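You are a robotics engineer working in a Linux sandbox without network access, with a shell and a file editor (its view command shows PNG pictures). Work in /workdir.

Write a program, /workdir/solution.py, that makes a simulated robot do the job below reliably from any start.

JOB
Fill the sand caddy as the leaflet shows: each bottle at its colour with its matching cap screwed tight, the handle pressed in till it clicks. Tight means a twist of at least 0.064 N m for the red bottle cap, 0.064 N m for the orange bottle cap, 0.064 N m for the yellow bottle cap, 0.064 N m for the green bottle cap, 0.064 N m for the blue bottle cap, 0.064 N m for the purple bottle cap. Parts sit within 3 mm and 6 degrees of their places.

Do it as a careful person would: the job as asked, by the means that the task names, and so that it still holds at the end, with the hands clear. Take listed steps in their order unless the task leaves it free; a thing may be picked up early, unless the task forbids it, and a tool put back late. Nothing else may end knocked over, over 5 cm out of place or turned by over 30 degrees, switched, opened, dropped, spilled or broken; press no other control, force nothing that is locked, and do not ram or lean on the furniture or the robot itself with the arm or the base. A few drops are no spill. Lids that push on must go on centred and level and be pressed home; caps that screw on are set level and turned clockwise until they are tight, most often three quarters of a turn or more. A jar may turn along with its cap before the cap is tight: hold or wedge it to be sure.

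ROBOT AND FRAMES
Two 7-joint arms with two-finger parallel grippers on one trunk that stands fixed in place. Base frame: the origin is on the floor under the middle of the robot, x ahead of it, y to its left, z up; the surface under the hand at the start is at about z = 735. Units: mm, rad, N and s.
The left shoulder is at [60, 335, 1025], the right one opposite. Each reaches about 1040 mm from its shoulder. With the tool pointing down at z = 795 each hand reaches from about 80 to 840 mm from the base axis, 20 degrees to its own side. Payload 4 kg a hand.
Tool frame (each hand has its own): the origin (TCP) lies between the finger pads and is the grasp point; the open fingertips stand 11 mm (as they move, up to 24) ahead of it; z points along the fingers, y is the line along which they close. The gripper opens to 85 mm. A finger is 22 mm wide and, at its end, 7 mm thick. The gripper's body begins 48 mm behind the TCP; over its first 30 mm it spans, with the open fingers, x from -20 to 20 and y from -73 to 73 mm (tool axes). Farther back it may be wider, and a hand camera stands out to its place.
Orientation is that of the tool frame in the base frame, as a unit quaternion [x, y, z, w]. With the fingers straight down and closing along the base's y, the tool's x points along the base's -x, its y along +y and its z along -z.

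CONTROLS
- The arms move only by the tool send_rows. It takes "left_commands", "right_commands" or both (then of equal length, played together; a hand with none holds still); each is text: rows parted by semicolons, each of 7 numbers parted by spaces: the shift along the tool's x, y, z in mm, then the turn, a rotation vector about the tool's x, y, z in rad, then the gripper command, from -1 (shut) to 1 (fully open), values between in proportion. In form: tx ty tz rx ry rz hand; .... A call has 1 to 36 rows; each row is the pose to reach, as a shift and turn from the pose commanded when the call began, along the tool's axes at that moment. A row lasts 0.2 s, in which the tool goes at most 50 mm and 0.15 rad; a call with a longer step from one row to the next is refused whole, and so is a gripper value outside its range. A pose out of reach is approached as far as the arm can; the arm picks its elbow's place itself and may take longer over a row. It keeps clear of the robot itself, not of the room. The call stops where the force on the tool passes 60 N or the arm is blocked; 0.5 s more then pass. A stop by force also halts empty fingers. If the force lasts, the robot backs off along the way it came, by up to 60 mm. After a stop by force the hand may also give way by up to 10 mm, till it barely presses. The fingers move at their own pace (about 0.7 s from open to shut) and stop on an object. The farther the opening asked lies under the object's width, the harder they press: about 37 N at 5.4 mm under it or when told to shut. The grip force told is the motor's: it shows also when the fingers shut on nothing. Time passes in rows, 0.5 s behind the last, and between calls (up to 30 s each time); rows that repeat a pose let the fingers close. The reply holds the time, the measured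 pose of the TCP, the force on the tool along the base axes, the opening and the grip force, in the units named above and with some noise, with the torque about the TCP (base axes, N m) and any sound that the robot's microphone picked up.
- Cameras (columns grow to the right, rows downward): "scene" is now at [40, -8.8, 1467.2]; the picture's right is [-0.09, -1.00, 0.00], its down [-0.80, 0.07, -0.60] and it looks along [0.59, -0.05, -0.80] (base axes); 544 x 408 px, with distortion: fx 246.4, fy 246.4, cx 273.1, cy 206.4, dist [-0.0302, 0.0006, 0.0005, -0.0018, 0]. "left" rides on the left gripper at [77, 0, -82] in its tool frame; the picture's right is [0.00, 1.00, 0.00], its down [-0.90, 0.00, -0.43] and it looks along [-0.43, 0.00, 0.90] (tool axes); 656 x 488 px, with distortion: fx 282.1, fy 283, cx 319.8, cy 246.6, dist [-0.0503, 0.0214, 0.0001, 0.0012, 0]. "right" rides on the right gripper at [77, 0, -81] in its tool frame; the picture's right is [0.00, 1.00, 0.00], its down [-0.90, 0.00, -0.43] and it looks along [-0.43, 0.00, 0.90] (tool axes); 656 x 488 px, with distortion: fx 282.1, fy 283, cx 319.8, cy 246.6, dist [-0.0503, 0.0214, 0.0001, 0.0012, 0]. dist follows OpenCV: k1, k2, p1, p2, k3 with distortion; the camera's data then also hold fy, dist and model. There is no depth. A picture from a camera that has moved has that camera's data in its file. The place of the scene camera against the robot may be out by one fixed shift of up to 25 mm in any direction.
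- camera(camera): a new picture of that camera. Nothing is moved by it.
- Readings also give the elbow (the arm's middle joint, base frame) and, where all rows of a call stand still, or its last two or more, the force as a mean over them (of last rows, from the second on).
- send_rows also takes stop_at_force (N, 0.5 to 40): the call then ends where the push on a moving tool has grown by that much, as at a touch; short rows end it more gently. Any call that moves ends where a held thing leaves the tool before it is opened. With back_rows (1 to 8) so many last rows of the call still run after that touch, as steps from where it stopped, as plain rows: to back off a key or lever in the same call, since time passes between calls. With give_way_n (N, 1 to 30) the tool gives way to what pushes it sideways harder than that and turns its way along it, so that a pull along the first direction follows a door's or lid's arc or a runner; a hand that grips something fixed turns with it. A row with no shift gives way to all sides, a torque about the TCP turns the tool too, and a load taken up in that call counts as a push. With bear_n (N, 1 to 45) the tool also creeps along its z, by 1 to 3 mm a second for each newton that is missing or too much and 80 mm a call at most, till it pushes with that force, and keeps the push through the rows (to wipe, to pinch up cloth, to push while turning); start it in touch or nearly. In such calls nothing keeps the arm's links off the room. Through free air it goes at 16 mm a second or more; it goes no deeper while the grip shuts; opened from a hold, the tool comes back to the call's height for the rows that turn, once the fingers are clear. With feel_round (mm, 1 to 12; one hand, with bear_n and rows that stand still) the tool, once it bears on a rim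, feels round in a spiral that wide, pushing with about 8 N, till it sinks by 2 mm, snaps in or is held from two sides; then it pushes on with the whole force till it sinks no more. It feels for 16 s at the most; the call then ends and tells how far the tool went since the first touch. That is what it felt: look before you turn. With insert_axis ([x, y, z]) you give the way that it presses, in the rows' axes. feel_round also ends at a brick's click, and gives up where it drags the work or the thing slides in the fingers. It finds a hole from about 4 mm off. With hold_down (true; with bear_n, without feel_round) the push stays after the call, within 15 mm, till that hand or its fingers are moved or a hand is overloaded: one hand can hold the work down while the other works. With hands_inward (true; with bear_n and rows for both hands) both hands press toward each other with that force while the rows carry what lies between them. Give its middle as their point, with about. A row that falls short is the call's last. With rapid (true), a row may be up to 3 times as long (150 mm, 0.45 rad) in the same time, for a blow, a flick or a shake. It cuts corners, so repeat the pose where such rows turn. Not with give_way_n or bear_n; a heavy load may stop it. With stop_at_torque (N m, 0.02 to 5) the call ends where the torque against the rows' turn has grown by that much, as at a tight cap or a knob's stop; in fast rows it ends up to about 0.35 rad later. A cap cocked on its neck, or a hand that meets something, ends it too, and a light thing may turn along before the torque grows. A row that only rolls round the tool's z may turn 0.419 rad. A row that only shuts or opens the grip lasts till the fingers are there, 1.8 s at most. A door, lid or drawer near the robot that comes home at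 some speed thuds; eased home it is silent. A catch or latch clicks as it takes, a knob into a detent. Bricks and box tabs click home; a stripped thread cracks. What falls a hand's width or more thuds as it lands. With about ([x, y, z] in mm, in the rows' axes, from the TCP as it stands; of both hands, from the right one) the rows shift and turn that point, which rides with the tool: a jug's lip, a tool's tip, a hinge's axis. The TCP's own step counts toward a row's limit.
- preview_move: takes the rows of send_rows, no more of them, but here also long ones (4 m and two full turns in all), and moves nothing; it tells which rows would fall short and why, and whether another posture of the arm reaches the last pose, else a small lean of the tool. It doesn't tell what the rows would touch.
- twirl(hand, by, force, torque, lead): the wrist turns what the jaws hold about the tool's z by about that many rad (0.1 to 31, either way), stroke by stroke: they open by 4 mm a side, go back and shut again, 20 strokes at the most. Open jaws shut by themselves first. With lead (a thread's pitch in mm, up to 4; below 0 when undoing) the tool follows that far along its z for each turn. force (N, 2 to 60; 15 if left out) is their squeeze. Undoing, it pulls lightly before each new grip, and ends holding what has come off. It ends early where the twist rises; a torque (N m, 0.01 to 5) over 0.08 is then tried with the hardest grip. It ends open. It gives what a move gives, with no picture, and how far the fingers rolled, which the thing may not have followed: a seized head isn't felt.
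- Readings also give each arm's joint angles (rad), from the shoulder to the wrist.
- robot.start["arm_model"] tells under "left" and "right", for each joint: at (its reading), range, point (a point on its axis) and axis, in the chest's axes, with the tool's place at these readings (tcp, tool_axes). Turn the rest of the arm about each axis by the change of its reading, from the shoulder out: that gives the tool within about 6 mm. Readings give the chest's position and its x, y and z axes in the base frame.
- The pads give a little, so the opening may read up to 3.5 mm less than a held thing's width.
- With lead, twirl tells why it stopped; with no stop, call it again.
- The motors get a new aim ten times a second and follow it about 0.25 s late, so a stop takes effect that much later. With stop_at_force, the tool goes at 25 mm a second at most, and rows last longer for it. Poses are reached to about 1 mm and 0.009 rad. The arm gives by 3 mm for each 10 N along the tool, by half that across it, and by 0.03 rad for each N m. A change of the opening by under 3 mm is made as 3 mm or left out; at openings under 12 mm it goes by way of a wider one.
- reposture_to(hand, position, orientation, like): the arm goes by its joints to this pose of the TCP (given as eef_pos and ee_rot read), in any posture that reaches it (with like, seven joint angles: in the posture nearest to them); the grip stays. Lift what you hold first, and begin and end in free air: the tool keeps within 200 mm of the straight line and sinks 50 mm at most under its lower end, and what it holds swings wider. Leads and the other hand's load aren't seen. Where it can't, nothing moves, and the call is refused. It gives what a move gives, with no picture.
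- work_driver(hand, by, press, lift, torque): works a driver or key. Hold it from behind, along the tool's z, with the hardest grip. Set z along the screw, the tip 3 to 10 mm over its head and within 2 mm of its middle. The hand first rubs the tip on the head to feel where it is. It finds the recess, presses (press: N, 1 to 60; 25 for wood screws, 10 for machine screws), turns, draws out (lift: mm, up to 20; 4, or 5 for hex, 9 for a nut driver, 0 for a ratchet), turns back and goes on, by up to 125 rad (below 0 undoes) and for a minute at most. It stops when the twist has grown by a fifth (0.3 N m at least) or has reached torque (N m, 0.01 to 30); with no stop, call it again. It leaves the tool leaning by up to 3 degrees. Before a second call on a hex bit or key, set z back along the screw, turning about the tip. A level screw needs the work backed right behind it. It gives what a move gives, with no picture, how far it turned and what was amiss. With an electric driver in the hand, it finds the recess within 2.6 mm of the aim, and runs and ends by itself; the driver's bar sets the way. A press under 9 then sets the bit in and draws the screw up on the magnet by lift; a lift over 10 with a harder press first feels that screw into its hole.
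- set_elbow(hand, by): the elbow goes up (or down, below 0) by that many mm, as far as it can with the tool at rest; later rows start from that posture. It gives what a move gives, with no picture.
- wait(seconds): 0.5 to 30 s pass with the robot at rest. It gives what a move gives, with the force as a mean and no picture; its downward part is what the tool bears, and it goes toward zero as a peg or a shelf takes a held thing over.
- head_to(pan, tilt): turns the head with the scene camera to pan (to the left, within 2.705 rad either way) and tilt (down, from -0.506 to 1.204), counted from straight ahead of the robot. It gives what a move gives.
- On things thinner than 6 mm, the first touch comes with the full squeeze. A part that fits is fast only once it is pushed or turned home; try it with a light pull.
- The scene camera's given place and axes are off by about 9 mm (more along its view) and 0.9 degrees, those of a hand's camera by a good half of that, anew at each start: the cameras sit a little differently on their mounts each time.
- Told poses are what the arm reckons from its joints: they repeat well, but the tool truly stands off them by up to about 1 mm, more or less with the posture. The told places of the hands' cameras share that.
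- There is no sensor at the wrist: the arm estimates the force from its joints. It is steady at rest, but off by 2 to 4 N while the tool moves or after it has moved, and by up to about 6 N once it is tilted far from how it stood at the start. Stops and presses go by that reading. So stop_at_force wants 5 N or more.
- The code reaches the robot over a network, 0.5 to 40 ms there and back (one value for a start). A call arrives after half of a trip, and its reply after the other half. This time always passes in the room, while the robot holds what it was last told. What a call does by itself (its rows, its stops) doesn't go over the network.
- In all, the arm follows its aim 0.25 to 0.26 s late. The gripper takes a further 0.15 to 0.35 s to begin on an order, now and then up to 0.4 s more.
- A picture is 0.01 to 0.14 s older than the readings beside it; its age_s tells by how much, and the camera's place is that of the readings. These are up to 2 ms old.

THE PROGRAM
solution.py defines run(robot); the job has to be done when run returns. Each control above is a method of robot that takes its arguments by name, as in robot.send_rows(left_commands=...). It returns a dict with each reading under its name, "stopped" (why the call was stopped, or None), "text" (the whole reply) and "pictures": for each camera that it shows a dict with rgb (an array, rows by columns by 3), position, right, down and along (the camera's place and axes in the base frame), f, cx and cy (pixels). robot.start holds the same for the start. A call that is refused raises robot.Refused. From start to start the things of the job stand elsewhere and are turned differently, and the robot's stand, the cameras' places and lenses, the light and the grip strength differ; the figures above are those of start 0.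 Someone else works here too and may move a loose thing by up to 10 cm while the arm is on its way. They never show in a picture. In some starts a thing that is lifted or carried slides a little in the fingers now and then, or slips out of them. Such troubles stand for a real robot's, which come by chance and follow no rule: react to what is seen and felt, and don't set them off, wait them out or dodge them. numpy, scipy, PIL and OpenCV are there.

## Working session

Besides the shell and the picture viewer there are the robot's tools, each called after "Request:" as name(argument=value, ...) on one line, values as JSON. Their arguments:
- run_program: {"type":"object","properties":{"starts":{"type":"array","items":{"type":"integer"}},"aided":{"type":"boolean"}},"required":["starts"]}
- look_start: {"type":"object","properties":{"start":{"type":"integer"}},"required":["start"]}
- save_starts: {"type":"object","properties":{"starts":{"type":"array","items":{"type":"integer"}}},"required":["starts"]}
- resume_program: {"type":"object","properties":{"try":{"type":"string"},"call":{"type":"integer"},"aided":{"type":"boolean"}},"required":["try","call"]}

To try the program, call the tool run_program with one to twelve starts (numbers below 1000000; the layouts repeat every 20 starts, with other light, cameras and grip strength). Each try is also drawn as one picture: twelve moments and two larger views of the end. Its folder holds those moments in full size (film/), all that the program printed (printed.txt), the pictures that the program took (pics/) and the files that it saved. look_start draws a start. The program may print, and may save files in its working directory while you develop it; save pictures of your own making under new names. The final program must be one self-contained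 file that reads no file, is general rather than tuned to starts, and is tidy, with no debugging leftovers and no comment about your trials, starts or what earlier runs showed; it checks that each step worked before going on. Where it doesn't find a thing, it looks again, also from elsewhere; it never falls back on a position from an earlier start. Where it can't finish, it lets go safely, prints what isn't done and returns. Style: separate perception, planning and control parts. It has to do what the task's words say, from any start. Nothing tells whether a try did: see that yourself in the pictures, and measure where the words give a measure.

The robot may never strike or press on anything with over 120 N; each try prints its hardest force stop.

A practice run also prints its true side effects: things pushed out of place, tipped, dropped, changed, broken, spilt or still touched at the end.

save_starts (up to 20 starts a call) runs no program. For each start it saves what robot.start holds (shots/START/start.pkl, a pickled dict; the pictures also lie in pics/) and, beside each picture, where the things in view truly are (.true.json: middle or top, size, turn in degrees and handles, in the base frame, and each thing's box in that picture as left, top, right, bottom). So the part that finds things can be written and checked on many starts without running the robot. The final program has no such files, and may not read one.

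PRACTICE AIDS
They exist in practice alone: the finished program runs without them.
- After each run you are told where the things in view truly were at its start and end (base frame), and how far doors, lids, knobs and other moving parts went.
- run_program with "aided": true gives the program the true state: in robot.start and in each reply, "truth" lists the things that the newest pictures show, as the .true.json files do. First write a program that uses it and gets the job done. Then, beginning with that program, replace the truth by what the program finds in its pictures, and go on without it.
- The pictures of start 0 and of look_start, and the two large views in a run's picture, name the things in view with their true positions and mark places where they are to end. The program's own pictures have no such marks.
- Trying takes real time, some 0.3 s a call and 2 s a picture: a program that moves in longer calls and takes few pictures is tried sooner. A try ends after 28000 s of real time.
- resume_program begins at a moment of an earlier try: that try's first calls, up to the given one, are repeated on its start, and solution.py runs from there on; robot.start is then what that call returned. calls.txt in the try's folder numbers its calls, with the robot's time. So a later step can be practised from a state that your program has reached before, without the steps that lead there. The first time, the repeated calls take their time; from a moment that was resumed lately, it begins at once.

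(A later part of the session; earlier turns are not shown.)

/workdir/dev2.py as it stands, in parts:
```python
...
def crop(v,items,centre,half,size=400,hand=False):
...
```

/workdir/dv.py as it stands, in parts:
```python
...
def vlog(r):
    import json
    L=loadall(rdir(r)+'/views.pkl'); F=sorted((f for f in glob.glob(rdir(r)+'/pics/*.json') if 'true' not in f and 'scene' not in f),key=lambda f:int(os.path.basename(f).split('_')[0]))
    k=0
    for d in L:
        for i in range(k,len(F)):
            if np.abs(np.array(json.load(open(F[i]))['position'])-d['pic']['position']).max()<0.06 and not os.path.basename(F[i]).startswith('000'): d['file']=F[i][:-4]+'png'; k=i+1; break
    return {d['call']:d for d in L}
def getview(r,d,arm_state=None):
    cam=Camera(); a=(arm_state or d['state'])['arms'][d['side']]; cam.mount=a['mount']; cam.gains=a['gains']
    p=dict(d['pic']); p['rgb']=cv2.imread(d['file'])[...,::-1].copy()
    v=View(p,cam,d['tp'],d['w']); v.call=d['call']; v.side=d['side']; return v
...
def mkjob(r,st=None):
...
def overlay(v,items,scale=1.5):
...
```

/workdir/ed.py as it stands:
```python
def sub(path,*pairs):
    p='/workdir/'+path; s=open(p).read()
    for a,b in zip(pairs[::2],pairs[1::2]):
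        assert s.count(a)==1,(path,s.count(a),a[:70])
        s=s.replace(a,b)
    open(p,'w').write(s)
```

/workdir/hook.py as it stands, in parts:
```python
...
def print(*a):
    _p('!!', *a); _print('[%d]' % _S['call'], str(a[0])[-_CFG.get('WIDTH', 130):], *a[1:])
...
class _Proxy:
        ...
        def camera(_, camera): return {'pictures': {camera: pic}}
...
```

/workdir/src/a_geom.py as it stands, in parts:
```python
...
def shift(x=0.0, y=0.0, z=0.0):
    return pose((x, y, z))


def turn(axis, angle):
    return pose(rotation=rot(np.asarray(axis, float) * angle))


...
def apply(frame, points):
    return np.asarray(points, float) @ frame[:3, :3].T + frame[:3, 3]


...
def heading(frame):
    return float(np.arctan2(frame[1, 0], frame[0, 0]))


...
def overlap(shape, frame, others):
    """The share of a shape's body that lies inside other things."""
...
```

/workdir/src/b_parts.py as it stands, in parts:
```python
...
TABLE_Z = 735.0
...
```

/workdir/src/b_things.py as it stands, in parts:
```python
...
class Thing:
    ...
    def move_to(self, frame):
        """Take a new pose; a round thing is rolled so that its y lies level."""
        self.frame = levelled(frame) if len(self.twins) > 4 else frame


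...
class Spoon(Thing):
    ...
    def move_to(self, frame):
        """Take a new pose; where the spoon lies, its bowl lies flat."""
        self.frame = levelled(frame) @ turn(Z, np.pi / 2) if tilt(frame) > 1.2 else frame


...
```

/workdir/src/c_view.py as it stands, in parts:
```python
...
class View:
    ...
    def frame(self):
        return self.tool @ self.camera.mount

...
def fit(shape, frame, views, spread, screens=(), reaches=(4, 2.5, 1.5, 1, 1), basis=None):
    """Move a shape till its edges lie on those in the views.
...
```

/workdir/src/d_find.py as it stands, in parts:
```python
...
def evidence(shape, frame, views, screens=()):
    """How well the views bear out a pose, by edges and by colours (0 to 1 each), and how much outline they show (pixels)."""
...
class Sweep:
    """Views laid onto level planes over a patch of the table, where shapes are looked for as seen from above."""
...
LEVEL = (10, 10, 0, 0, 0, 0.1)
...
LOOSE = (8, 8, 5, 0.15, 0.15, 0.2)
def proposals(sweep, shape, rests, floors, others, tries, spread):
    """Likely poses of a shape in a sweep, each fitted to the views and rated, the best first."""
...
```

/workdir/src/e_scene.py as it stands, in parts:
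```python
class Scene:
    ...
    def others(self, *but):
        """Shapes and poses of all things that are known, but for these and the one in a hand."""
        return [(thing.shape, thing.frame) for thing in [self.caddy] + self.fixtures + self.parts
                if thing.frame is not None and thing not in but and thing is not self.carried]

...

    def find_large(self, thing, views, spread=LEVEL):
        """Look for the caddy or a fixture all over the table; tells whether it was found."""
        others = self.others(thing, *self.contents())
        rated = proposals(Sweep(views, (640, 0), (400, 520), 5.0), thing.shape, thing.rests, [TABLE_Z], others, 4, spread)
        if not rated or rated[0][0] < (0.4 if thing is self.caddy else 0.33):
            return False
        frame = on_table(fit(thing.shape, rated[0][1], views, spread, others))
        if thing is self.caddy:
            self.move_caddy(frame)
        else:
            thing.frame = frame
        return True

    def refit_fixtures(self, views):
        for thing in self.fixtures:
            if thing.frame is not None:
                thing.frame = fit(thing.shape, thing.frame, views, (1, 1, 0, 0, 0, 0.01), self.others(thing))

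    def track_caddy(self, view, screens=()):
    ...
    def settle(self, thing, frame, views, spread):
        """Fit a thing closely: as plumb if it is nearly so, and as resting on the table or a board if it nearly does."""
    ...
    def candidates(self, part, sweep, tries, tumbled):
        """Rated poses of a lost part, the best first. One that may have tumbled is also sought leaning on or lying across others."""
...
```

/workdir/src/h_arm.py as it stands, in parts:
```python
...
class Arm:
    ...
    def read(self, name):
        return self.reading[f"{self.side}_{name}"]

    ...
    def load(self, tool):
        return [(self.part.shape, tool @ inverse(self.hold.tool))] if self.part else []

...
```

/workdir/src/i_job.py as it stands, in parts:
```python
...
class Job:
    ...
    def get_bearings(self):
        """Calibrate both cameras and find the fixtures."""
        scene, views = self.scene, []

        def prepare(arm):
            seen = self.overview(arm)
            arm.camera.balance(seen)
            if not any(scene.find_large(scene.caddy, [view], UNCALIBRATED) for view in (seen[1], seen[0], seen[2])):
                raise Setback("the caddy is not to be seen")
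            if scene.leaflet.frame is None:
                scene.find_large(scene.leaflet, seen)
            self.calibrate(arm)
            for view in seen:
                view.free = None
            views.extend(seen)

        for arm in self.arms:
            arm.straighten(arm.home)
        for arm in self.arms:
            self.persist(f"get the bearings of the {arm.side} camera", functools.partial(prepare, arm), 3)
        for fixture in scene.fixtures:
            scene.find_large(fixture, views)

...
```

Request:
run_program(starts=[140,141,142,147,149,150,153,155,156,158], aided=true)

```text
start 140: the program ran to its end; ended at 1528 s after 551 calls; force stops 0; side effects: none; picture: runs/021_start140/film.png
truly, at the start (base frame, mm): sand caddy middle [532.0, -5.0, 749.0], turned -3.0 degrees; red sand bottle middle [650.0, 264.0, 782.0], turned 33.0 degrees; orange sand bottle middle [517.0, 173.0, 782.0], turned -90.0 degrees; yellow sand bottle middle [572.0, 273.0, 782.0], turned -27.0 degrees; green sand bottle middle [696.0, 188.0, 782.0], turned -5.0 degrees; blue sand bottle middle [504.0, 284.0, 782.0], turned 14.0 degrees; purple sand bottle middle [595.0, 173.0, 782.0], turned -90.0 degrees; white sand funnel middle [641.0, -202.0, 776.0], turned 167.0 degrees; pink sand spoon middle [670.0, -250.0, 797.0], turned -90.0 degrees; teal sand brush middle [670.0, -290.0, 799.0], turned -90.0 degrees; red bottle cap middle [516.0, -247.0, 753.0], turned -86.0 degrees; orange bottle cap middle [581.0, -336.0, 753.0], turned -90.0 degrees; yellow bottle cap middle [536.0, -183.0, 753.0], turned -48.0 degrees; green bottle cap middle [483.0, -192.0, 753.0], turned 83.0 degrees; blue bottle cap middle [515.0, -336.0,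 753.0], turned -90.0 degrees; purple bottle cap middle [581.0, -289.0, 753.0], turned 119.0 degrees
truly, at the end (base frame, mm): sand caddy middle [531.0, -6.0, 749.0], turned -3.0 degrees; red sand bottle middle [467.0, 49.0, 780.0], turned -3.0 degrees; orange sand bottle middle [533.0, 46.0, 780.0], turned -93.0 degrees; yellow sand bottle middle [599.0, 43.0, 780.0], turned -1.0 degrees; green sand bottle middle [462.0, -55.0, 780.0], turned -2.0 degrees; blue sand bottle middle [528.0, -58.0, 780.0], turned -3.0 degrees; purple sand bottle middle [594.0, -61.0, 780.0], turned -91.0 degrees; white sand funnel middle [465.0, -2.0, 773.0], turned -152.0 degrees; pink sand spoon middle [583.0, -9.0, 791.0], turned 177.0 degrees; teal sand brush middle [617.0, -10.0, 793.0], turned -124.0 degrees; red bottle cap middle [467.0, 49.0, 812.0], turned -59.0 degrees; orange bottle cap middle [533.0, 46.0, 812.0], turned 12.0 degrees; yellow bottle cap middle [599.0, 43.0, 812.0], turned -35.0 degrees; green bottle cap middle [462.0, -55.0, 812.0], turned 96.0 degrees; blue bottle cap middle [528.0, -58.0, 812.0], turned -66.0 degrees; purple bottle cap middle [594.0, -61.0, 812.0], turned 148.0 degrees
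[374] Trying to put in the blue cap: the fingers missed the blue cap.
[551] The caddy is filled.

start 141: the program ran to its end; ended at 1164 s after 473 calls; force stops 0; side effects: none; picture: runs/021_start141/film.png
truly, at the start (base frame, mm): sand caddy middle [715.0, -48.0, 749.0], turned 81.0 degrees; red sand bottle middle [803.0, 206.0, 782.0], turned -5.0 degrees; orange sand bottle middle [604.0, 176.0, 782.0], turned -162.0 degrees; yellow sand bottle middle [695.0, 207.0, 782.0], turned -90.0 degrees; green sand bottle middle [750.0, 102.0, 782.0], turned -2.0 degrees; blue sand bottle middle [621.0, 239.0, 782.0], turned 150.0 degrees; purple sand bottle middle [695.0, 123.0, 782.0], turned -90.0 degrees; white sand funnel middle [745.0, -250.0, 776.0], turned -5.0 degrees; pink sand spoon middle [770.0, -300.0, 797.0], turned -90.0 degrees; teal sand brush middle [770.0, -340.0, 799.0], turned -90.0 degrees; red bottle cap middle [615.0, -320.0, 753.0], turned -90.0 degrees; orange bottle cap middle [684.0, -399.0, 753.0], turned 11.0 degrees; yellow bottle cap middle [681.0, -254.0, 753.0], turned -90.0 degrees; green bottle cap middle [601.0, -254.0, 753.0], turned 135.0 degrees; blue bottle cap middle [615.0, -386.0, 753.0], turned -90.0 degrees; purple bottle cap middle [681.0, -320.0, 753.0], turned -90.0 degrees
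truly, at the end (base frame, mm): sand caddy middle [514.0, -28.0, 749.0], turned 81.0 degrees; red sand bottle middle [452.0, -85.0, 780.0], turned -8.0 degrees; orange sand bottle middle [462.0, -20.0, 780.0], turned 172.0 degrees; yellow sand bottle middle [473.0, 46.0, 780.0], turned -99.0 degrees; green sand bottle middle [554.0, -102.0, 780.0], turned -8.0 degrees; blue sand bottle middle [565.0, -36.0, 780.0], turned 171.0 degrees; purple sand bottle middle [575.0, 29.0, 780.0], turned -98.0 degrees; white sand funnel middle [504.0, -94.0, 773.0], turned 16.0 degrees; pink sand spoon middle [522.0, 23.0, 791.0], turned -100.0 degrees; teal sand brush middle [528.0, 57.0, 793.0], turned -114.0 degrees; red bottle cap middle [452.0, -85.0, 812.0], turned -52.0 degrees; orange bottle cap middle [462.0, -20.0, 812.0], turned 48.0 degrees; yellow bottle cap middle [473.0, 46.0, 813.0], turned -37.0 degrees; green bottle cap middle [554.0, -102.0, 812.0], turned 141.0 degrees; blue bottle cap middle [565.0, -36.0, 812.0], turned -54.0 degrees; purple bottle cap middle [575.0, 29.0, 812.0], turned -53.0 degrees
[154] Trying to put in the red cap: the fingers missed the red cap.
[473] The caddy is filled.

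start 142: the program ran to its end; ended at 1098 s after 437 calls; force stops 0; side effects: none; picture: runs/021_start142/film.png
truly, at the start (base frame, mm): sand caddy middle [595.0, -27.0, 749.0], turned -81.0 degrees; red sand bottle middle [661.0, 226.0, 782.0], turned 1.0 degrees; orange sand bottle middle [502.0, 134.0, 782.0], turned 94.0 degrees; yellow sand bottle middle [595.0, 257.0, 782.0], turned -90.0 degrees; green sand bottle middle [711.0, 77.0, 752.0], turned 129.0 degrees; blue sand bottle middle [511.0, 292.0, 782.0], turned 81.0 degrees; purple sand bottle middle [566.0, 162.0, 782.0], turned 154.0 degrees; white sand funnel middle [695.0, -190.0, 776.0], turned -70.0 degrees; pink sand spoon middle [670.0, -250.0, 797.0], turned -90.0 degrees; teal sand brush middle [670.0, -290.0, 799.0], turned -90.0 degrees; red bottle cap middle [515.0, -270.0, 753.0], turned -90.0 degrees; orange bottle cap middle [567.0, -320.0, 753.0], turned 65.0 degrees; yellow bottle cap middle [619.0, -201.0, 753.0], turned -19.0 degrees; green bottle cap middle [525.0, -179.0, 753.0], turned 169.0 degrees; blue bottle cap middle [515.0, -336.0, 753.0], turned -90.0 degrees; purple bottle cap middle [609.0, -261.0, 753.0], turned 54.0 degrees
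truly, at the end (base frame, mm): sand caddy middle [536.0, -8.0, 749.0], turned -81.0 degrees; red sand bottle middle [577.0, 65.0, 780.0], turned 8.0 degrees; orange sand bottle middle [587.0, 0.0, 780.0], turned 99.0 degrees; yellow sand bottle middle [597.0, -65.0, 780.0], turned -82.0 degrees; green sand bottle middle [474.0, 49.0, 780.0], turned 9.0 degrees; blue sand bottle middle [484.0, -16.0, 780.0], turned 10.0 degrees; purple sand bottle middle [494.0, -81.0, 780.0], turned 99.0 degrees; white sand funnel middle [526.0, 58.0, 773.0], turned -46.0 degrees; pink sand spoon middle [544.0, -59.0, 791.0], turned -80.0 degrees; teal sand brush middle [549.0, -93.0, 793.0], turned 2.0 degrees; red bottle cap middle [577.0, 65.0, 812.0], turned -67.0 degrees; orange bottle cap middle [587.0, 0.0, 812.0], turned 104.0 degrees; yellow bottle cap middle [597.0, -65.0, 812.0], turned -11.0 degrees; green bottle cap middle [474.0, 49.0, 812.0], turned -167.0 degrees; blue bottle cap middle [484.0, -16.0, 812.0], turned -50.0 degrees; purple bottle cap middle [494.0, -81.0, 812.0], turned 78.0 degrees
[437] The caddy is filled.

start 147: the program ran to its end; ended at 1055 s after 418 calls; force stops 0; side effects: none; picture: runs/021_start147/film.png
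truly, at the start (base frame, mm): sand caddy middle [576.0, 85.0, 749.0], turned -107.0 degrees; red sand bottle middle [673.0, 357.0, 782.0], turned -90.0 degrees; orange sand bottle middle [495.0, 294.0, 782.0], turned 140.0 degrees; yellow sand bottle middle [620.0, 397.0, 782.0], turned 146.0 degrees; green sand bottle middle [690.0, 249.0, 782.0], turned 79.0 degrees; blue sand bottle middle [492.0, 388.0, 782.0], turned 97.0 degrees; purple sand bottle middle [592.0, 300.0, 782.0], turned 65.0 degrees; white sand funnel middle [694.0, -95.0, 776.0], turned -179.0 degrees; pink sand spoon middle [670.0, -150.0, 797.0], turned -90.0 degrees; teal sand brush middle [670.0, -190.0, 799.0], turned -90.0 degrees; red bottle cap middle [515.0, -170.0, 753.0], turned -90.0 degrees; orange bottle cap middle [600.0, -261.0, 753.0], turned 144.0 degrees; yellow bottle cap middle [569.0, -91.0, 753.0], turned 103.0 degrees; green bottle cap middle [515.0, -104.0, 753.0], turned -90.0 degrees; blue bottle cap middle [515.0, -236.0, 753.0], turned -90.0 degrees; purple bottle cap middle [621.0, -157.0, 753.0], turned -137.0 degrees
truly, at the end (base frame, mm): sand caddy middle [476.0, 65.0, 749.0], turned -108.0 degrees; red sand bottle middle [546.0, 112.0, 780.0], turned -107.0 degrees; orange sand bottle middle [525.0, 49.0, 780.0], turned 161.0 degrees; yellow sand bottle middle [505.0, -14.0, 780.0], turned 162.0 degrees; green sand bottle middle [447.0, 144.0, 780.0], turned 72.0 degrees; blue sand bottle middle [426.0, 81.0, 780.0], turned 71.0 degrees; purple sand bottle middle [406.0, 18.0, 780.0], turned 72.0 degrees; white sand funnel middle [497.0, 128.0, 773.0], turned 177.0 degrees; pink sand spoon middle [460.0, 16.0, 791.0], turned -110.0 degrees; teal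 sand brush middle [449.0, -17.0, 793.0], turned -138.0 degrees; red bottle cap middle [546.0, 112.0, 812.0], turned -62.0 degrees; orange bottle cap middle [525.0, 49.0, 812.0], turned -146.0 degrees; yellow bottle cap middle [505.0, -14.0, 812.0], turned 115.0 degrees; green bottle cap middle [447.0, 144.0, 812.0], turned -77.0 degrees; blue bottle cap middle [426.0, 81.0, 812.0], turned -64.0 degrees; purple bottle cap middle [406.0, 18.0, 812.0], turned -109.0 degrees
[418] The caddy is filled.

start 149: the program ran to its end; ended at 1054 s after 419 calls; force stops 0; side effects: none; picture: runs/021_start149/film.png
truly, at the start (base frame, mm): sand caddy middle [611.0, 38.0, 749.0], turned -159.0 degrees; red sand bottle middle [670.0, 333.0, 782.0], turned -32.0 degrees; orange sand bottle middle [485.0, 257.0, 782.0], turned 73.0 degrees; yellow sand bottle middle [589.0, 348.0, 782.0], turned 92.0 degrees; green sand bottle middle [669.0, 248.0, 782.0], turned 176.0 degrees; blue sand bottle middle [493.0, 349.0, 782.0], turned -1.0 degrees; purple sand bottle middle [582.0, 231.0, 782.0], turned -95.0 degrees; white sand funnel middle [625.0, -146.0, 776.0], turned -65.0 degrees; pink sand spoon middle [670.0, -200.0, 797.0], turned -90.0 degrees; teal sand brush middle [670.0, -240.0, 799.0], turned -90.0 degrees; red bottle cap middle [515.0, -220.0, 753.0], turned -90.0 degrees; orange bottle cap middle [605.0, -290.0, 753.0], turned -135.0 degrees; yellow bottle cap middle [625.0, -205.0, 753.0], turned -10.0 degrees; green bottle cap middle [515.0, -144.0, 753.0], turned -44.0 degrees; blue bottle cap middle [551.0, -303.0, 753.0], turned -163.0 degrees; purple bottle cap middle [581.0, -220.0, 753.0], turned -90.0 degrees
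truly, at the end (base frame, mm): sand caddy middle [532.0, 18.0, 749.0], turned -159.0 degrees; red sand bottle middle [612.0, -7.0, 780.0], turned -70.0 degrees; orange sand bottle middle [550.0, -31.0, 780.0], turned 20.0 degrees; yellow sand bottle middle [489.0, -54.0, 780.0], turned 22.0 degrees; green sand bottle middle [575.0, 90.0, 780.0], turned 112.0 degrees; blue sand bottle middle [513.0, 66.0, 780.0], turned -70.0 degrees; purple sand bottle middle [452.0, 43.0, 780.0], turned -159.0 degrees; white sand funnel middle [594.0, 42.0, 773.0], turned 2.0 degrees; pink sand spoon middle [484.0, -1.0, 791.0], turned -160.0 degrees; teal sand brush middle [452.0, -12.0, 793.0], turned -144.0 degrees; red bottle cap middle [612.0, -7.0, 812.0], turned -70.0 degrees; orange bottle cap middle [550.0, -31.0, 812.0], turned -146.0 degrees; yellow bottle cap middle [489.0, -54.0, 812.0], turned -4.0 degrees; green bottle cap middle [575.0, 90.0, 812.0], turned -22.0 degrees; blue bottle cap middle [513.0, 66.0, 812.0], turned -127.0 degrees; purple bottle cap middle [452.0, 43.0, 812.0], turned -69.0 degrees
[419] The caddy is filled.

start 150: the program ran to its end; ended at 1063 s after 427 calls; force stops 0; side effects: none; picture: runs/021_start150/film.png
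truly, at the start (base frame, mm): sand caddy middle [566.0, -14.0, 749.0], turned -82.0 degrees; red sand bottle middle [682.0, 263.0, 782.0], turned -36.0 degrees; orange sand bottle middle [536.0, 143.0, 782.0], turned -66.0 degrees; yellow sand bottle middle [595.0, 257.0, 782.0], turned -90.0 degrees; green sand bottle middle [673.0, 173.0, 782.0], turned -90.0 degrees; blue sand bottle middle [485.0, 233.0, 782.0], turned 19.0 degrees; purple sand bottle middle [595.0, 173.0, 782.0], turned -90.0 degrees; white sand funnel middle [697.0, -172.0, 776.0], turned 99.0 degrees; pink sand spoon middle [670.0, -250.0, 797.0], turned -90.0 degrees; teal sand brush middle [670.0, -290.0, 799.0], turned -90.0 degrees; red bottle cap middle [529.0, -272.0, 753.0], turned -134.0 degrees; orange bottle cap middle [597.0, -335.0, 753.0], turned -3.0 degrees; yellow bottle cap middle [607.0, -219.0, 753.0], turned 28.0 degrees; green bottle cap middle [532.0, -199.0, 753.0], turned 24.0 degrees; blue bottle cap middle [524.0, -346.0, 753.0], turned 17.0 degrees; purple bottle cap middle [630.0, -290.0, 753.0], turned -93.0 degrees
truly, at the end (base frame, mm): sand caddy middle [545.0, 5.0, 749.0], turned -83.0 degrees; red sand bottle middle [589.0, 76.0, 780.0], turned 8.0 degrees; orange sand bottle middle [597.0, 10.0, 780.0], turned -82.0 degrees; yellow sand bottle middle [604.0, -55.0, 780.0], turned -83.0 degrees; green sand bottle middle [485.0, 64.0, 780.0], turned -82.0 degrees; blue sand bottle middle [494.0, -2.0, 780.0], turned 6.0 degrees; purple sand bottle middle [501.0, -67.0, 780.0], turned -173.0 degrees; white sand funnel middle [538.0, 70.0, 773.0], turned 120.0 degrees; pink sand spoon middle [551.0, -47.0, 791.0], turned -87.0 degrees; teal sand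 brush middle [556.0, -81.0, 793.0], turned -158.0 degrees; red bottle cap middle [589.0, 76.0, 812.0], turned -97.0 degrees; orange bottle cap middle [597.0, 10.0, 812.0], turned -10.0 degrees; yellow bottle cap middle [604.0, -55.0, 812.0], turned 35.0 degrees; green bottle cap middle [485.0, 64.0, 812.0], turned 47.0 degrees; blue bottle cap middle [494.0, -2.0, 812.0], turned 52.0 degrees; purple bottle cap middle [501.0, -67.0, 812.0], turned -71.0 degrees
[427] The caddy is filled.

start 153: the program ran to its end; ended at 1046 s after 414 calls; force stops 0; side effects: none; picture: runs/021_start153/film.png
truly, at the start (base frame, mm): sand caddy middle [552.0, -6.0, 749.0], turned 13.0 degrees; red sand bottle middle [706.0, 257.0, 782.0], turned -62.0 degrees; orange sand bottle middle [517.0, 173.0, 782.0], turned -90.0 degrees; yellow sand bottle middle [616.0, 263.0, 782.0], turned -25.0 degrees; green sand bottle middle [635.0, 177.0, 782.0], turned 143.0 degrees; blue sand bottle middle [561.0, 350.0, 752.0], turned 158.0 degrees; purple sand bottle middle [572.0, 199.0, 782.0], turned -57.0 degrees; white sand funnel middle [670.0, -195.0, 779.0], turned -90.0 degrees; pink sand spoon middle [670.0, -250.0, 797.0], turned -90.0 degrees; teal sand brush middle [670.0, -290.0, 799.0], turned -90.0 degrees; red bottle cap middle [508.0, -248.0, 753.0], turned -2.0 degrees; orange bottle cap middle [564.0, -363.0, 753.0], turned 16.0 degrees; yellow bottle cap middle [601.0, -216.0, 753.0], turned 15.0 degrees; green bottle cap middle [515.0, -204.0, 753.0], turned -90.0 degrees; blue bottle cap middle [515.0, -336.0, 753.0], turned -90.0 degrees; purple bottle cap middle [587.0, -262.0, 753.0], turned -4.0 degrees
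truly, at the end (base frame, mm): sand caddy middle [552.0, -6.0, 749.0], turned 12.0 degrees; red sand bottle middle [476.0, 31.0, 780.0], turned -166.0 degrees; orange sand bottle middle [540.0, 45.0, 780.0], turned -77.0 degrees; yellow sand bottle middle [605.0, 59.0, 780.0], turned 13.0 degrees; green sand bottle middle [498.0, -71.0, 780.0], turned 103.0 degrees; blue sand bottle middle [563.0, -57.0, 780.0], turned -166.0 degrees; purple sand bottle middle [627.0, -42.0, 780.0], turned -77.0 degrees; white sand funnel middle [487.0, -19.0, 773.0], turned -33.0 degrees; pink sand spoon middle [602.0, 6.0, 791.0], turned -167.0 degrees; teal sand brush middle [636.0, 13.0, 793.0], turned -123.0 degrees; red bottle cap middle [476.0, 31.0, 812.0], turned -3.0 degrees; orange bottle cap middle [540.0, 45.0, 812.0], turned 59.0 degrees; yellow bottle cap middle [605.0, 59.0, 812.0], turned 28.0 degrees; green bottle cap middle [498.0, -71.0, 812.0], turned -76.0 degrees; blue bottle cap middle [563.0, -57.0, 812.0], turned -61.0 degrees; purple bottle cap middle [627.0, -42.0, 812.0], turned 9.0 degrees
[414] The caddy is filled.

start 155: the program ran to its end; ended at 1150 s after 455 calls; force stops 0; side effects: none; picture: runs/021_start155/film.png
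truly, at the start (base frame, mm): sand caddy middle [564.0, -69.0, 749.0], turned 28.0 degrees; red sand bottle middle [661.0, 196.0, 782.0], turned 56.0 degrees; orange sand bottle middle [513.0, 102.0, 782.0], turned 82.0 degrees; yellow sand bottle middle [630.0, 305.0, 752.0], turned 169.0 degrees; green sand bottle middle [702.0, 117.0, 782.0], turned 128.0 degrees; blue sand bottle middle [483.0, 244.0, 782.0], turned -100.0 degrees; purple sand bottle middle [563.0, 168.0, 782.0], turned -84.0 degrees; white sand funnel middle [700.0, -256.0, 776.0], turned 1.0 degrees; pink sand spoon middle [670.0, -300.0, 797.0], turned -90.0 degrees; teal sand brush middle [670.0, -340.0, 799.0], turned -90.0 degrees; red bottle cap middle [515.0, -320.0, 753.0], turned -90.0 degrees; orange bottle cap middle [621.0, -366.0, 753.0], turned 104.0 degrees; yellow bottle cap middle [602.0, -252.0, 753.0], turned -41.0 degrees; green bottle cap middle [515.0, -254.0, 753.0], turned -90.0 degrees; blue bottle cap middle [515.0, -386.0, 753.0], turned -90.0 degrees; purple bottle cap middle [588.0, -310.0, 753.0], turned 110.0 degrees
truly, at the end (base frame, mm): sand caddy middle [503.0, -68.0, 749.0], turned 28.0 degrees; red sand bottle middle [420.0, -53.0, 780.0], turned 28.0 degrees; orange sand bottle middle [479.0, -23.0, 780.0], turned 29.0 degrees; yellow sand bottle middle [537.0, 9.0, 780.0], turned 30.0 degrees; green sand bottle middle [469.0, -145.0, 780.0], turned 118.0 degrees; blue sand bottle middle [527.0, -114.0, 780.0], turned -151.0 degrees; purple sand bottle middle [585.0, -83.0, 780.0], turned -152.0 degrees; white sand funnel middle [444.0, -99.0, 773.0], turned 89.0 degrees; pink sand spoon middle [549.0, -44.0, 791.0], turned -151.0 degrees; teal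 sand brush middle [579.0, -27.0, 793.0], turned 28.0 degrees; red bottle cap middle [420.0, -53.0, 812.0], turned -47.0 degrees; orange bottle cap middle [479.0, -23.0, 812.0], turned -62.0 degrees; yellow bottle cap middle [537.0, 9.0, 812.0], turned -11.0 degrees; green bottle cap middle [469.0, -145.0, 812.0], turned -78.0 degrees; blue bottle cap middle [527.0, -114.0, 812.0], turned -61.0 degrees; purple bottle cap middle [585.0, -83.0, 812.0], turned 134.0 degrees
[276] Trying to put in the purple bottle: the purple bottle left the left hand.
[455] The caddy is filled.

start 156: the program ran to its end; ended at 1100 s after 431 calls; force stops 0; side effects: none; picture: runs/021_start156/film.png
truly, at the start (base frame, mm): sand caddy middle [593.0, -9.0, 749.0], turned 95.0 degrees; red sand bottle middle [677.0, 245.0, 782.0], turned -53.0 degrees; orange sand bottle middle [497.0, 190.0, 782.0], turned 150.0 degrees; yellow sand bottle middle [579.0, 293.0, 782.0], turned -178.0 degrees; green sand bottle middle [672.0, 176.0, 782.0], turned 174.0 degrees; blue sand bottle middle [498.0, 254.0, 782.0], turned -44.0 degrees; purple sand bottle middle [566.0, 156.0, 782.0], turned -78.0 degrees; white sand funnel middle [646.0, -188.0, 776.0], turned 122.0 degrees; pink sand spoon middle [670.0, -250.0, 797.0], turned -90.0 degrees; teal sand brush middle [670.0, -290.0, 799.0], turned -90.0 degrees; red bottle cap middle [515.0, -270.0, 753.0], turned -90.0 degrees; orange bottle cap middle [581.0, -336.0, 753.0], turned -90.0 degrees; yellow bottle cap middle [581.0, -204.0, 753.0], turned -90.0 degrees; green bottle cap middle [489.0, -193.0, 753.0], turned -154.0 degrees; blue bottle cap middle [528.0, -352.0, 753.0], turned -168.0 degrees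; purple bottle cap middle [608.0, -259.0, 753.0], turned 114.0 degrees
truly, at the end (base frame, mm): sand caddy middle [532.0, -9.0, 749.0], turned 94.0 degrees; red sand bottle middle [485.0, -78.0, 780.0], turned -86.0 degrees; orange sand bottle middle [480.0, -12.0, 780.0], turned -174.0 degrees; yellow sand bottle middle [475.0, 53.0, 780.0], turned -175.0 degrees; green sand bottle middle [589.0, -70.0, 780.0], turned -176.0 degrees; blue sand bottle middle [584.0, -5.0, 780.0], turned 5.0 degrees; purple sand bottle middle [579.0, 61.0, 780.0], turned -84.0 degrees; white sand funnel middle [538.0, -74.0, 773.0], turned 140.0 degrees; pink sand spoon middle [529.0, 44.0, 791.0], turned -86.0 degrees; teal sand brush middle [526.0, 78.0, 793.0], turned -116.0 degrees; red bottle cap middle [485.0, -78.0, 812.0], turned -72.0 degrees; orange bottle cap middle [480.0, -12.0, 812.0], turned -38.0 degrees; yellow bottle cap middle [475.0, 53.0, 812.0], turned -55.0 degrees; green bottle cap middle [589.0, -70.0, 812.0], turned -148.0 degrees; blue bottle cap middle [584.0, -5.0, 812.0], turned -133.0 degrees; purple bottle cap middle [579.0, 61.0, 813.0], turned 144.0 degrees
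[431] The caddy is filled.

start 158: the program ran to its end; ended at 1202 s after 454 calls; force stops 0; side effects: none; picture: runs/021_start158/film.png
truly, at the start (base frame, mm): sand caddy middle [673.0, -79.0, 749.0], turned 150.0 degrees; red sand bottle middle [756.0, 212.0, 782.0], turned 85.0 degrees; orange sand bottle middle [612.0, 149.0, 782.0], turned 46.0 degrees; yellow sand bottle middle [679.0, 216.0, 782.0], turned 0.0 degrees; green sand bottle middle [754.0, 126.0, 782.0], turned 145.0 degrees; blue sand bottle middle [602.0, 224.0, 782.0], turned 75.0 degrees; purple sand bottle middle [682.0, 122.0, 782.0], turned -78.0 degrees; white sand funnel middle [770.0, -245.0, 779.0], turned -90.0 degrees; pink sand spoon middle [770.0, -300.0, 797.0], turned -90.0 degrees; teal sand brush middle [770.0, -340.0, 799.0], turned -90.0 degrees; red bottle cap middle [615.0, -320.0, 753.0], turned -90.0 degrees; orange bottle cap middle [692.0, -412.0, 753.0], turned 112.0 degrees; yellow bottle cap middle [665.0, -233.0, 753.0], turned 54.0 degrees; green bottle cap middle [587.0, -232.0, 753.0], turned -2.0 degrees; blue bottle cap middle [615.0, -386.0, 753.0], turned -90.0 degrees; purple bottle cap middle [680.0, -362.0, 753.0], turned -89.0 degrees
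truly, at the end (base frame, mm): sand caddy middle [536.0, -18.0, 749.0], turned 150.0 degrees; red sand bottle middle [567.0, -96.0, 780.0], turned 62.0 degrees; orange sand bottle middle [510.0, -63.0, 780.0], turned 61.0 degrees; yellow sand bottle middle [452.0, -31.0, 780.0], turned -30.0 degrees; green sand bottle middle [618.0, -6.0, 780.0], turned 150.0 degrees; blue sand bottle middle [561.0, 28.0, 780.0], turned 61.0 degrees; purple sand bottle middle [503.0, 59.0, 780.0], turned -118.0 degrees; white sand funnel middle [594.0, -51.0, 773.0], turned -60.0 degrees; pink sand spoon middle [491.0, 7.0, 791.0], turned 151.0 degrees; teal sand brush middle [461.0, 24.0, 793.0], turned -135.0 degrees; red bottle cap middle [567.0, -96.0, 812.0], turned -73.0 degrees; orange bottle cap middle [510.0, -63.0, 812.0], turned 173.0 degrees; yellow bottle cap middle [452.0, -31.0, 812.0], turned 69.0 degrees; green bottle cap middle [618.0, -6.0, 812.0], turned 14.0 degrees; blue bottle cap middle [561.0, 28.0, 812.0], turned -59.0 degrees; purple bottle cap middle [503.0, 59.0, 812.0], turned -62.0 degrees
[454] The caddy is filled.
```

```bash
cd /workdir; cat > lg.sh <<'E'
#!/bin/bash
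# lg.sh rundir from to [width]
awk -v a=$2 -v b=$3 '{c=substr($0,2,4)+0} c>=a&&c<=b' runs/$1/log.txt | sed -E 's/^\[ *([0-9]+) +[0-9.]+\] +/\1 /; s/ +/ /g' | grep -v "^[0-9]* install\|^[0-9]* pick [a-z]" | uniq | cut -c1-${4:-135}; echo
E
chmod +x lg.sh; ./lg.sh 021_start141 145 172 | head -12; ./lg.sh 021_start140 300 392 | grep -E "survey|blue cap|grip|feel" | tail -16; grep -c "survey ->" runs/021*/log.txt | sed 's/.*start//; s/.log.txt//' | tr '\n' ' '
```

```text
145 inspect -> yellow bottle 0.79 [473.1 45.8 780.5] t0.4 h171 err[ 0.1 -0.2 0.5] t0 h-99
145 picking -> (<right [ 614.3 -319.4 771. ] lean0 o46 c0.0> <hold [ 0. 0. 27.] lean0 w29>) cpu1.0
149 track -> red cap True [ 615.3 -319.6 753. ] t0.0 h0 err[ 0.3 0.4 -0. ] t0 h-90
149 close_on right red cap <hold [ 0. 0. 27.] lean0 w29> [ 615.3 -319.6 771. ]
151 feel -> short 0.7 f [-0.1 -0.5 1.9]
152 grip -> width 0.0 force 26.8
154 !! Trying to put in the red cap: the fingers missed the red cap.
166 survey -> [ 615.3 -319.6 744. ] hints () cpu3.6
166 picking -> (<right [ 644.6 -245.5 771. ] lean0 o46 c0.0> <hold [ 0. 0. 27.] lean0 w29>)
169 track -> red cap True [ 645.1 -245.5 753. ] t0.0 h-0 err[ 0.1 0.5 -0. ] t0 h-89
169 close_on right red cap <hold [ 0. 0. 27.] lean0 w29> [ 645.1 -245.5 771. ]
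171 feel -> short 0.8 f [-0.4 -0.7 -0.5]
331 grip -> width 34.0 force 26.1
340 feel -> short 4.2 f [ 1.5 -1.8 0.7]
349 feel -> short 0.8 f [ 0.6 -0.9 1.1]
350 grip -> width 28.4 force 27.4
358 feel -> short 4.2 f [ 0.1 -1. 2. ]
363 feel -> short 0.2 f [ 2.3 -0.5 2.6]
369 track -> blue cap True [ 514.5 -336. 753. ] t0.0 h0 err[-0.5 -0. 0. ] t0 h-90
369 close_on right blue cap <hold [ 0. 0. 27.] lean0 w29> [ 514.5 -336. 771. ]
371 feel -> short 0.6 f [-0.4 0.6 0.5]
372 grip -> width 0.0 force 21.1
374 !! Trying to put in the blue cap: the fingers missed the blue cap.
386 survey -> [ 514.5 -336. 744. ] hints () cpu3.3
389 track -> blue cap True [ 539.7 -287.9 753. ] t0.0 h-0 err[-0.3 -0.9 -0. ] t0 h-92
389 close_on right blue cap <hold [ 0. 0. 27.] lean0 w29> [ 539.7 -287.9 771. ]
391 feel -> short 0.5 f [-0.8 -0.7 1. ]
392 grip -> width 28.9 force 27.6
140:12 141:3 142:2 147:2 149:2 150:2 153:2 155:3 156:2 158:4 
```

```bash
cd /workdir; ./lg.sh 021_start140 0 170 150 | grep -E "survey|find_large|!!"; grep -E "^ +(handle|parts board|bottle board|leaflet)" runs/021_start140/log.txt | head -4; ./lg.sh 021_start158 0 500 150 | grep -E "survey"
```

```text
8 find_large -> caddy True [532.2 -6.1 749. ] t0.0 h-3 err[ 0.2 -1.1 0. ] t0 h-3
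8 find_large -> leaflet True [822.1 -96.4 876.8] t0.0 h3
25 find_large -> caddy True [532.5 -4.2 749. ] t0.0 h-3 err[0.5 0.8 0. ] t0 h-3
36 find_large -> leaflet True [822.8 -98.5 876.8] t0.0 h3 cpu1.8
36 find_large -> parts board True [ 594.7 -270.7 752. ] t0.0 h0 cpu2.4
36 find_large -> bottle board False LOST cpu1.2
48 survey -> [ 594.7 -270.7 735. ] hints () cpu24.9
61 survey -> [ 594.1 -270.7 735. ] hints () cpu39.2
74 survey -> [531.5 -6. 735. ] hints ((green bottle [596.4 172.2 780.6]) (green bottle [596.4 172.2 780.6])) cpu8.7
86 survey -> [ 400 -440] hints () cpu37.7
98 survey -> [ 400 -150] hints () cpu36.0
111 survey -> [400 150] hints () cpu7.3
123 survey -> [400 440] hints () cpu31.5
136 survey -> [ 720 -440] hints () cpu26.5
149 survey -> [ 720 -150] hints ((red bottle [783.5 -88.8 779.1]) (red bottle [786. -87.3 773.9]) (red bottle [ 811.2 -103. 832. ]) (red bottle [ 782.
159 survey -> [783.5 -88.8 779.1] hints ((red bottle [ 784.4 -158.5 765.9]) (red bottle [ 801.4 -155.2 799.5])) cpu28.4
      leaflet        [819.9 -97.6 876.8] t0.0 h3
      parts board    [ 595.4 -270.6  752. ] t0.0 h0
      bottle board   LOST
      handle         [ 635.8 -339.4  753.8] t89.9 h4 err[-2.2 -0.4 -0.2] t90 h5 cpu289.2
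51 survey -> [ 695.6 -320.1 735. ] hints ((brush [ 772. -341.2 800. ]) (spoon [ 770. -300.1 796. ])) cpu26.1
65 survey -> [694.8 163.1 735. ] hints () cpu8.4
79 survey -> [ 695.4 -321.1 735. ] hints ((spoon [ 770. -298.8 798.2])) cpu35.6
92 survey -> [ 696.3 -321.1 735. ] hints () cpu53.1
```

```bash
cd /workdir; cat > q1.py <<'E'
exec(open('dv.py').read())
r='021_start140'; L=vlog(r); ks=[k for k in L if L[k]['stack'][-1]=='take_stock'][:6]; print(ks)
st=L[min(k for k in L if k>36)]['state']; j=mkjob(r,st); V=[getview(r,L[k],st) for k in ks]; s=j.scene; b=s.bottle_board
R=proposals(Sweep(V,(640,0),(400,520),5.0),b.shape,b.rests,[TABLE_Z],s.others(b),4,LEVEL)
print([(round(float(a),2),F[:2,3].round().tolist(),round(heading(F),2),np.round(evidence(b.shape,F,V,s.others(b)),2).tolist()) for a,F in R])
F=fit(b.shape,shift(595,215,735),V,LEVEL,s.others(b)); print(F[:2,3],evidence(b.shape,F,V,s.others(b)),[round(float(evidence(b.shape,F,[v],s.others(b))[1]),2) for v in V], j.arms[0].camera.gains, j.arms[1].camera.gains)
cv2.imwrite('o.png',np.hstack([overlay(v,[(b.shape,F)],0.7) for v in (V[0],V[1],V[4])]))
E
OMP_NUM_THREADS=1 python q1.py
```

```text
[4, 6, 8, 20, 22, 25]
[(0.33, [596.0, 216.0], 0.01, [0.51, 0.64, 3179.02]), (0.2, [566.0, 247.0], 1.58, [0.37, 0.55, 3006.75]), (0.17, [596.0, 165.0], 3.11, [0.26, 0.66, 2738.56]), (0.16, [657.0, 216.0], 0.02, [0.28, 0.56, 3305.53])]
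[596.29 215.88] (np.float64(0.5080017810132726), np.float64(0.6417914858905941), np.float64(3179.277064011905)) [0.54, 0.69, 0.75, 0.52, 0.66, 0.53] [0.99 0.99 1.02] [0.99 0.99 1.02]
```

View /workdir/o.png

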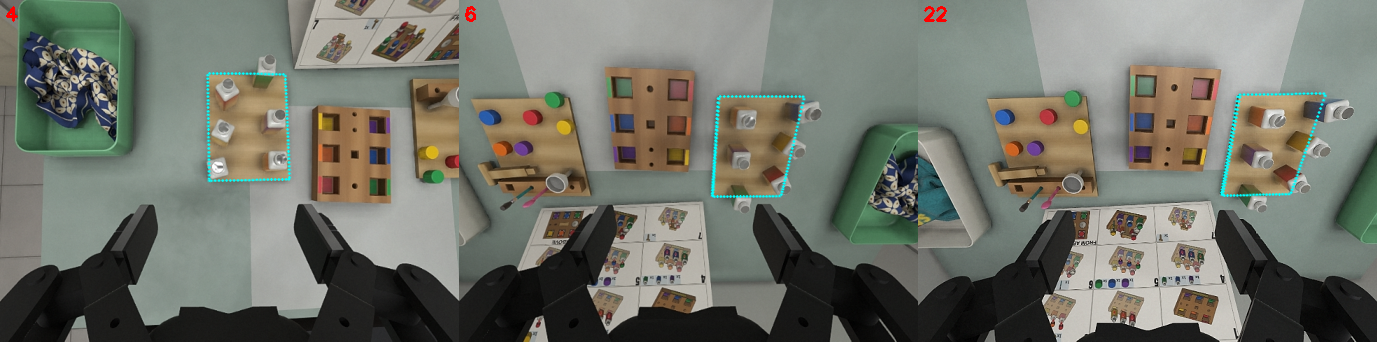

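```bash
cd /workdir; cat > q1.py <<'E'
exec(open('dv.py').read())
import sys
out=[]
for d in sorted(glob.glob('runs/01[78]_*')+glob.glob('runs/02[01]_*'))[int(sys.argv[1])::2]:
    r=os.path.basename(d); L=vlog(r); ks=[k for k in L if L[k]['stack'][-1]=='take_stock'][:6]
    k0=min(k for k in L if L[k]['stack'][-1]=='survey'); st=L[k0]['state']; j=mkjob(r,st); s=j.scene
    V=[getview(r,L[k],st) for k in ks]; row=[r[-3:]]
    for b in (s.leaflet,s.parts_board,s.bottle_board):
        R=proposals(Sweep(V,(640,0),(400,520),5.0),b.shape,b.rests,[TABLE_Z],s.others(b),4,LEVEL)
        alt=[a for a,F in R if np.linalg.norm((F-R[0][1])[:2]*(100,100,0,1))>15 and np.linalg.norm((F@turn(Z,np.pi)-R[0][1])[:2]*(100,100,0,1))>15]
        row+=[R[0][0],max(alt+[0])]
    ks=[k for k in L if L[k]['stack'][-1]=='survey'][:5]; V=[getview(r,L[k]) for k in ks]; sw=Sweep(V,s.parts_board.frame[:2,3],(200,190))
    for p in s.caps+s.tools+[s.handle]:
        R=s.candidates(p,sw,4 if isinstance(p,Cap) else 8,False); p.move_to(s.settle(p,R[0][1],V,LOOSE)); row.append(R[0][0])
    out.append(row)
pickle.dump(out,open('m%s.pkl'%sys.argv[1],'wb'))
E
export OMP_NUM_THREADS=1; (timeout 570 python q1.py 0 & timeout 570 python q1.py 1; wait); python - <<'E'
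import pickle,numpy as np
o=pickle.load(open('/workdir/m0.pkl','rb'))+pickle.load(open('/workdir/m1.pkl','rb')); A=np.array([r[1:] for r in o],float); n=[r[0] for r in o]
for i,nm in enumerate('leaf leaf2 parts parts2 bottle bottle2 red orange yellow green blue purple brush spoon funnel handle'.split()):
    k=np.argsort(A[:,i])[::-1 if nm[-1]=='2' else 1][:4]; print(nm,'med %.2f'%np.median(A[:,i]),' '.join('%s:%.2f'%(n[q],A[q,i]) for q in k))
E
```

```text
leaf med 0.55 t83:0.29 126:0.42 t86:0.43 158:0.44
leaf2 med 0.27 t93:0.31 140:0.31 t81:0.31 100:0.30
parts med 0.54 120:0.34 100:0.40 t91:0.40 140:0.41
parts2 med 0.19 104:0.25 t94:0.25 128:0.24 141:0.24
bottle med 0.45 140:0.33 100:0.36 158:0.36 120:0.40
bottle2 med 0.23 t95:0.31 107:0.31 147:0.30 155:0.29
red med 0.85 t97:0.60 147:0.65 158:0.75 t86:0.78
orange med 0.73 120:0.59 158:0.62 123:0.66 t83:0.66
yellow med 0.81 158:0.67 t86:0.68 116:0.71 t83:0.72
green med 0.79 158:0.61 120:0.69 107:0.70 t86:0.71
blue med 0.81 t97:0.57 131:0.57 149:0.58 t91:0.58
purple med 0.75 158:0.64 123:0.69 107:0.70 t83:0.70
brush med 0.59 158:0.45 125:0.49 107:0.51 149:0.52
spoon med 0.69 158:0.43 126:0.56 131:0.59 t86:0.62
funnel med 0.68 t97:0.43 t86:0.62 158:0.62 123:0.64
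handle med 0.72 158:0.54 107:0.64 t83:0.64 149:0.65
```

```bash
cd /workdir; cat > e1.py <<'E'
from ed import sub
sub('src/e_scene.py',
'''    def find_large(self, thing, views, spread=LEVEL):
        """Look for the caddy or a fixture all over the table; tells whether it was found."""''',
'''    def find_large(self, thing, views, spread=LEVEL, least=0.4):
        """Look for the caddy or a fixture all over the table; tells whether it was found, rated at least so high."""''',
'''rated[0][0] < (0.4 if thing is self.caddy else 0.33):''','''rated[0][0] < least:''',
'''            if thing.frame is not None:
                thing.frame = fit(thing.shape, thing.frame, views, (1, 1, 0, 0, 0, 0.01), self.others(thing))
''','''            if thing.frame is None:
                self.find_large(thing, views)
            else:
                thing.frame = fit(thing.shape, thing.frame, views, (1, 1, 0, 0, 0, 0.01), self.others(thing))
''')
sub('src/i_job.py',
'''                scene.find_large(scene.leaflet, seen)''','''                scene.find_large(scene.leaflet, seen, least=0.3)''',
'''            scene.find_large(fixture, views)''','''            scene.find_large(fixture, views, least=0.25)''')
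E
python e1.py; for r in 017_start83 020_start123 020_start126 017_start86 021_start158 017_start98; do grep -h "find_large -> leaflet" runs/$r/log.txt | sed -E 's/.*-> leaflet//; s/cpu.*//' | tr '\n' '|'; echo; done; cat > q2.py <<'E'
exec(open('dv.py').read())
# tumbled search where the part is absent: highest false ratings
for r in ('021_start140','021_start158','020_start128'):
  L=vlog(r); ks=[k for k in L if L[k]['stack'][-1]=='review'][-3:] if r!='021_start140' else [k for k in L if k<=159][-5:]
  j=mkjob(r,L[ks[-1]]['state']); V=[getview(r,L[k]) for k in ks]; s=j.scene
  sw=Sweep(V,(760,-90) if r=='021_start140' else s.caddy.frame[:2,3],(200,190)); row=[]
  for p in [s.bottles[0],s.caps[0],s.caps[1],*s.tools,s.handle]:
    R=s.candidates(p,sw,8,True); row.append('%s %.2f'%(p.name,R[0][0] if R else 0))
  print(r,row,flush=True)
E
OMP_NUM_THREADS=1 timeout 560 python q2.py
```

```text
 False LOST| False LOST| False LOST |
 False LOST | False LOST| True [ 948.3 -161.2  876.8] t0.0 h-2 |
 True [881.   87.3 876.8] t0.0 h-1 | True [880.5  90.5 876.8] t0.0 h-2 |
 True [885.7  84.7 876.8] t0.0 h-1| True [878.1  90.4 876.8] t0.0 h-2 |
 True [947.8  41.  876.8] t0.0 h-4 | True [958.2  38.5 876.8] t0.0 h-5 |
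 True [945.2  36.9 876.8] t0.0 h-4| True [955.5  35.9 876.8] t0.0 h-5 |
021_start140 ['red bottle 0.48', 'red cap 0.06', 'orange cap 0.13', 'brush 0.17', 'spoon 0.11', 'funnel 0.53', 'handle 0.39']
021_start158 ['red bottle 0.13', 'red cap 0.31', 'orange cap 0.24', 'brush 0.17', 'spoon 0.07', 'funnel 0.34', 'handle 0.34']
020_start128 ['red bottle 0.18', 'red cap 0.15', 'orange cap 0.15', 'brush 0.03', 'spoon 0.02', 'funnel 0.27', 'handle 0.21']
```

```bash
cd /workdir; cat > q2.py <<'E'
exec(open('dv.py').read())
r='021_start140'; L=vlog(r); ks=[k for k in L if k<=159][-5:]
j=mkjob(r,L[ks[-1]]['state']); V=[getview(r,L[k]) for k in ks]; s=j.scene
sw=Sweep(V,(760,-90),(200,190)); ims=[]
for p in [s.bottles[0],s.tools[2],s.handle]:
    a,F=s.candidates(p,sw,8,True)[0]; c=apply(F,p.shape.centre); print(p.name,round(a,2),c,np.round(evidence(p.shape,F,V,s.others()),2),overlap(p.shape,F,s.others()))
    ims.append(np.vstack([crop(v,[(p.shape,F)],c,90,300) for v in (V[0],V[2])]))
cv2.imwrite('o.png',np.hstack(ims))
E
OMP_NUM_THREADS=1 timeout 560 python q2.py
```

```text
red bottle 0.48 [ 805.41 -158.03  789.75] [  0.51   0.94 399.28] 0.008291873963515755
funnel 0.53 [770.01 -31.56 737.85] [  0.54   0.98 377.81] 0.07575757575757576
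handle 0.39 [ 699.78 -237.05  742.3 ] [   0.42    0.92 1484.52] 0.1440972222222222
```

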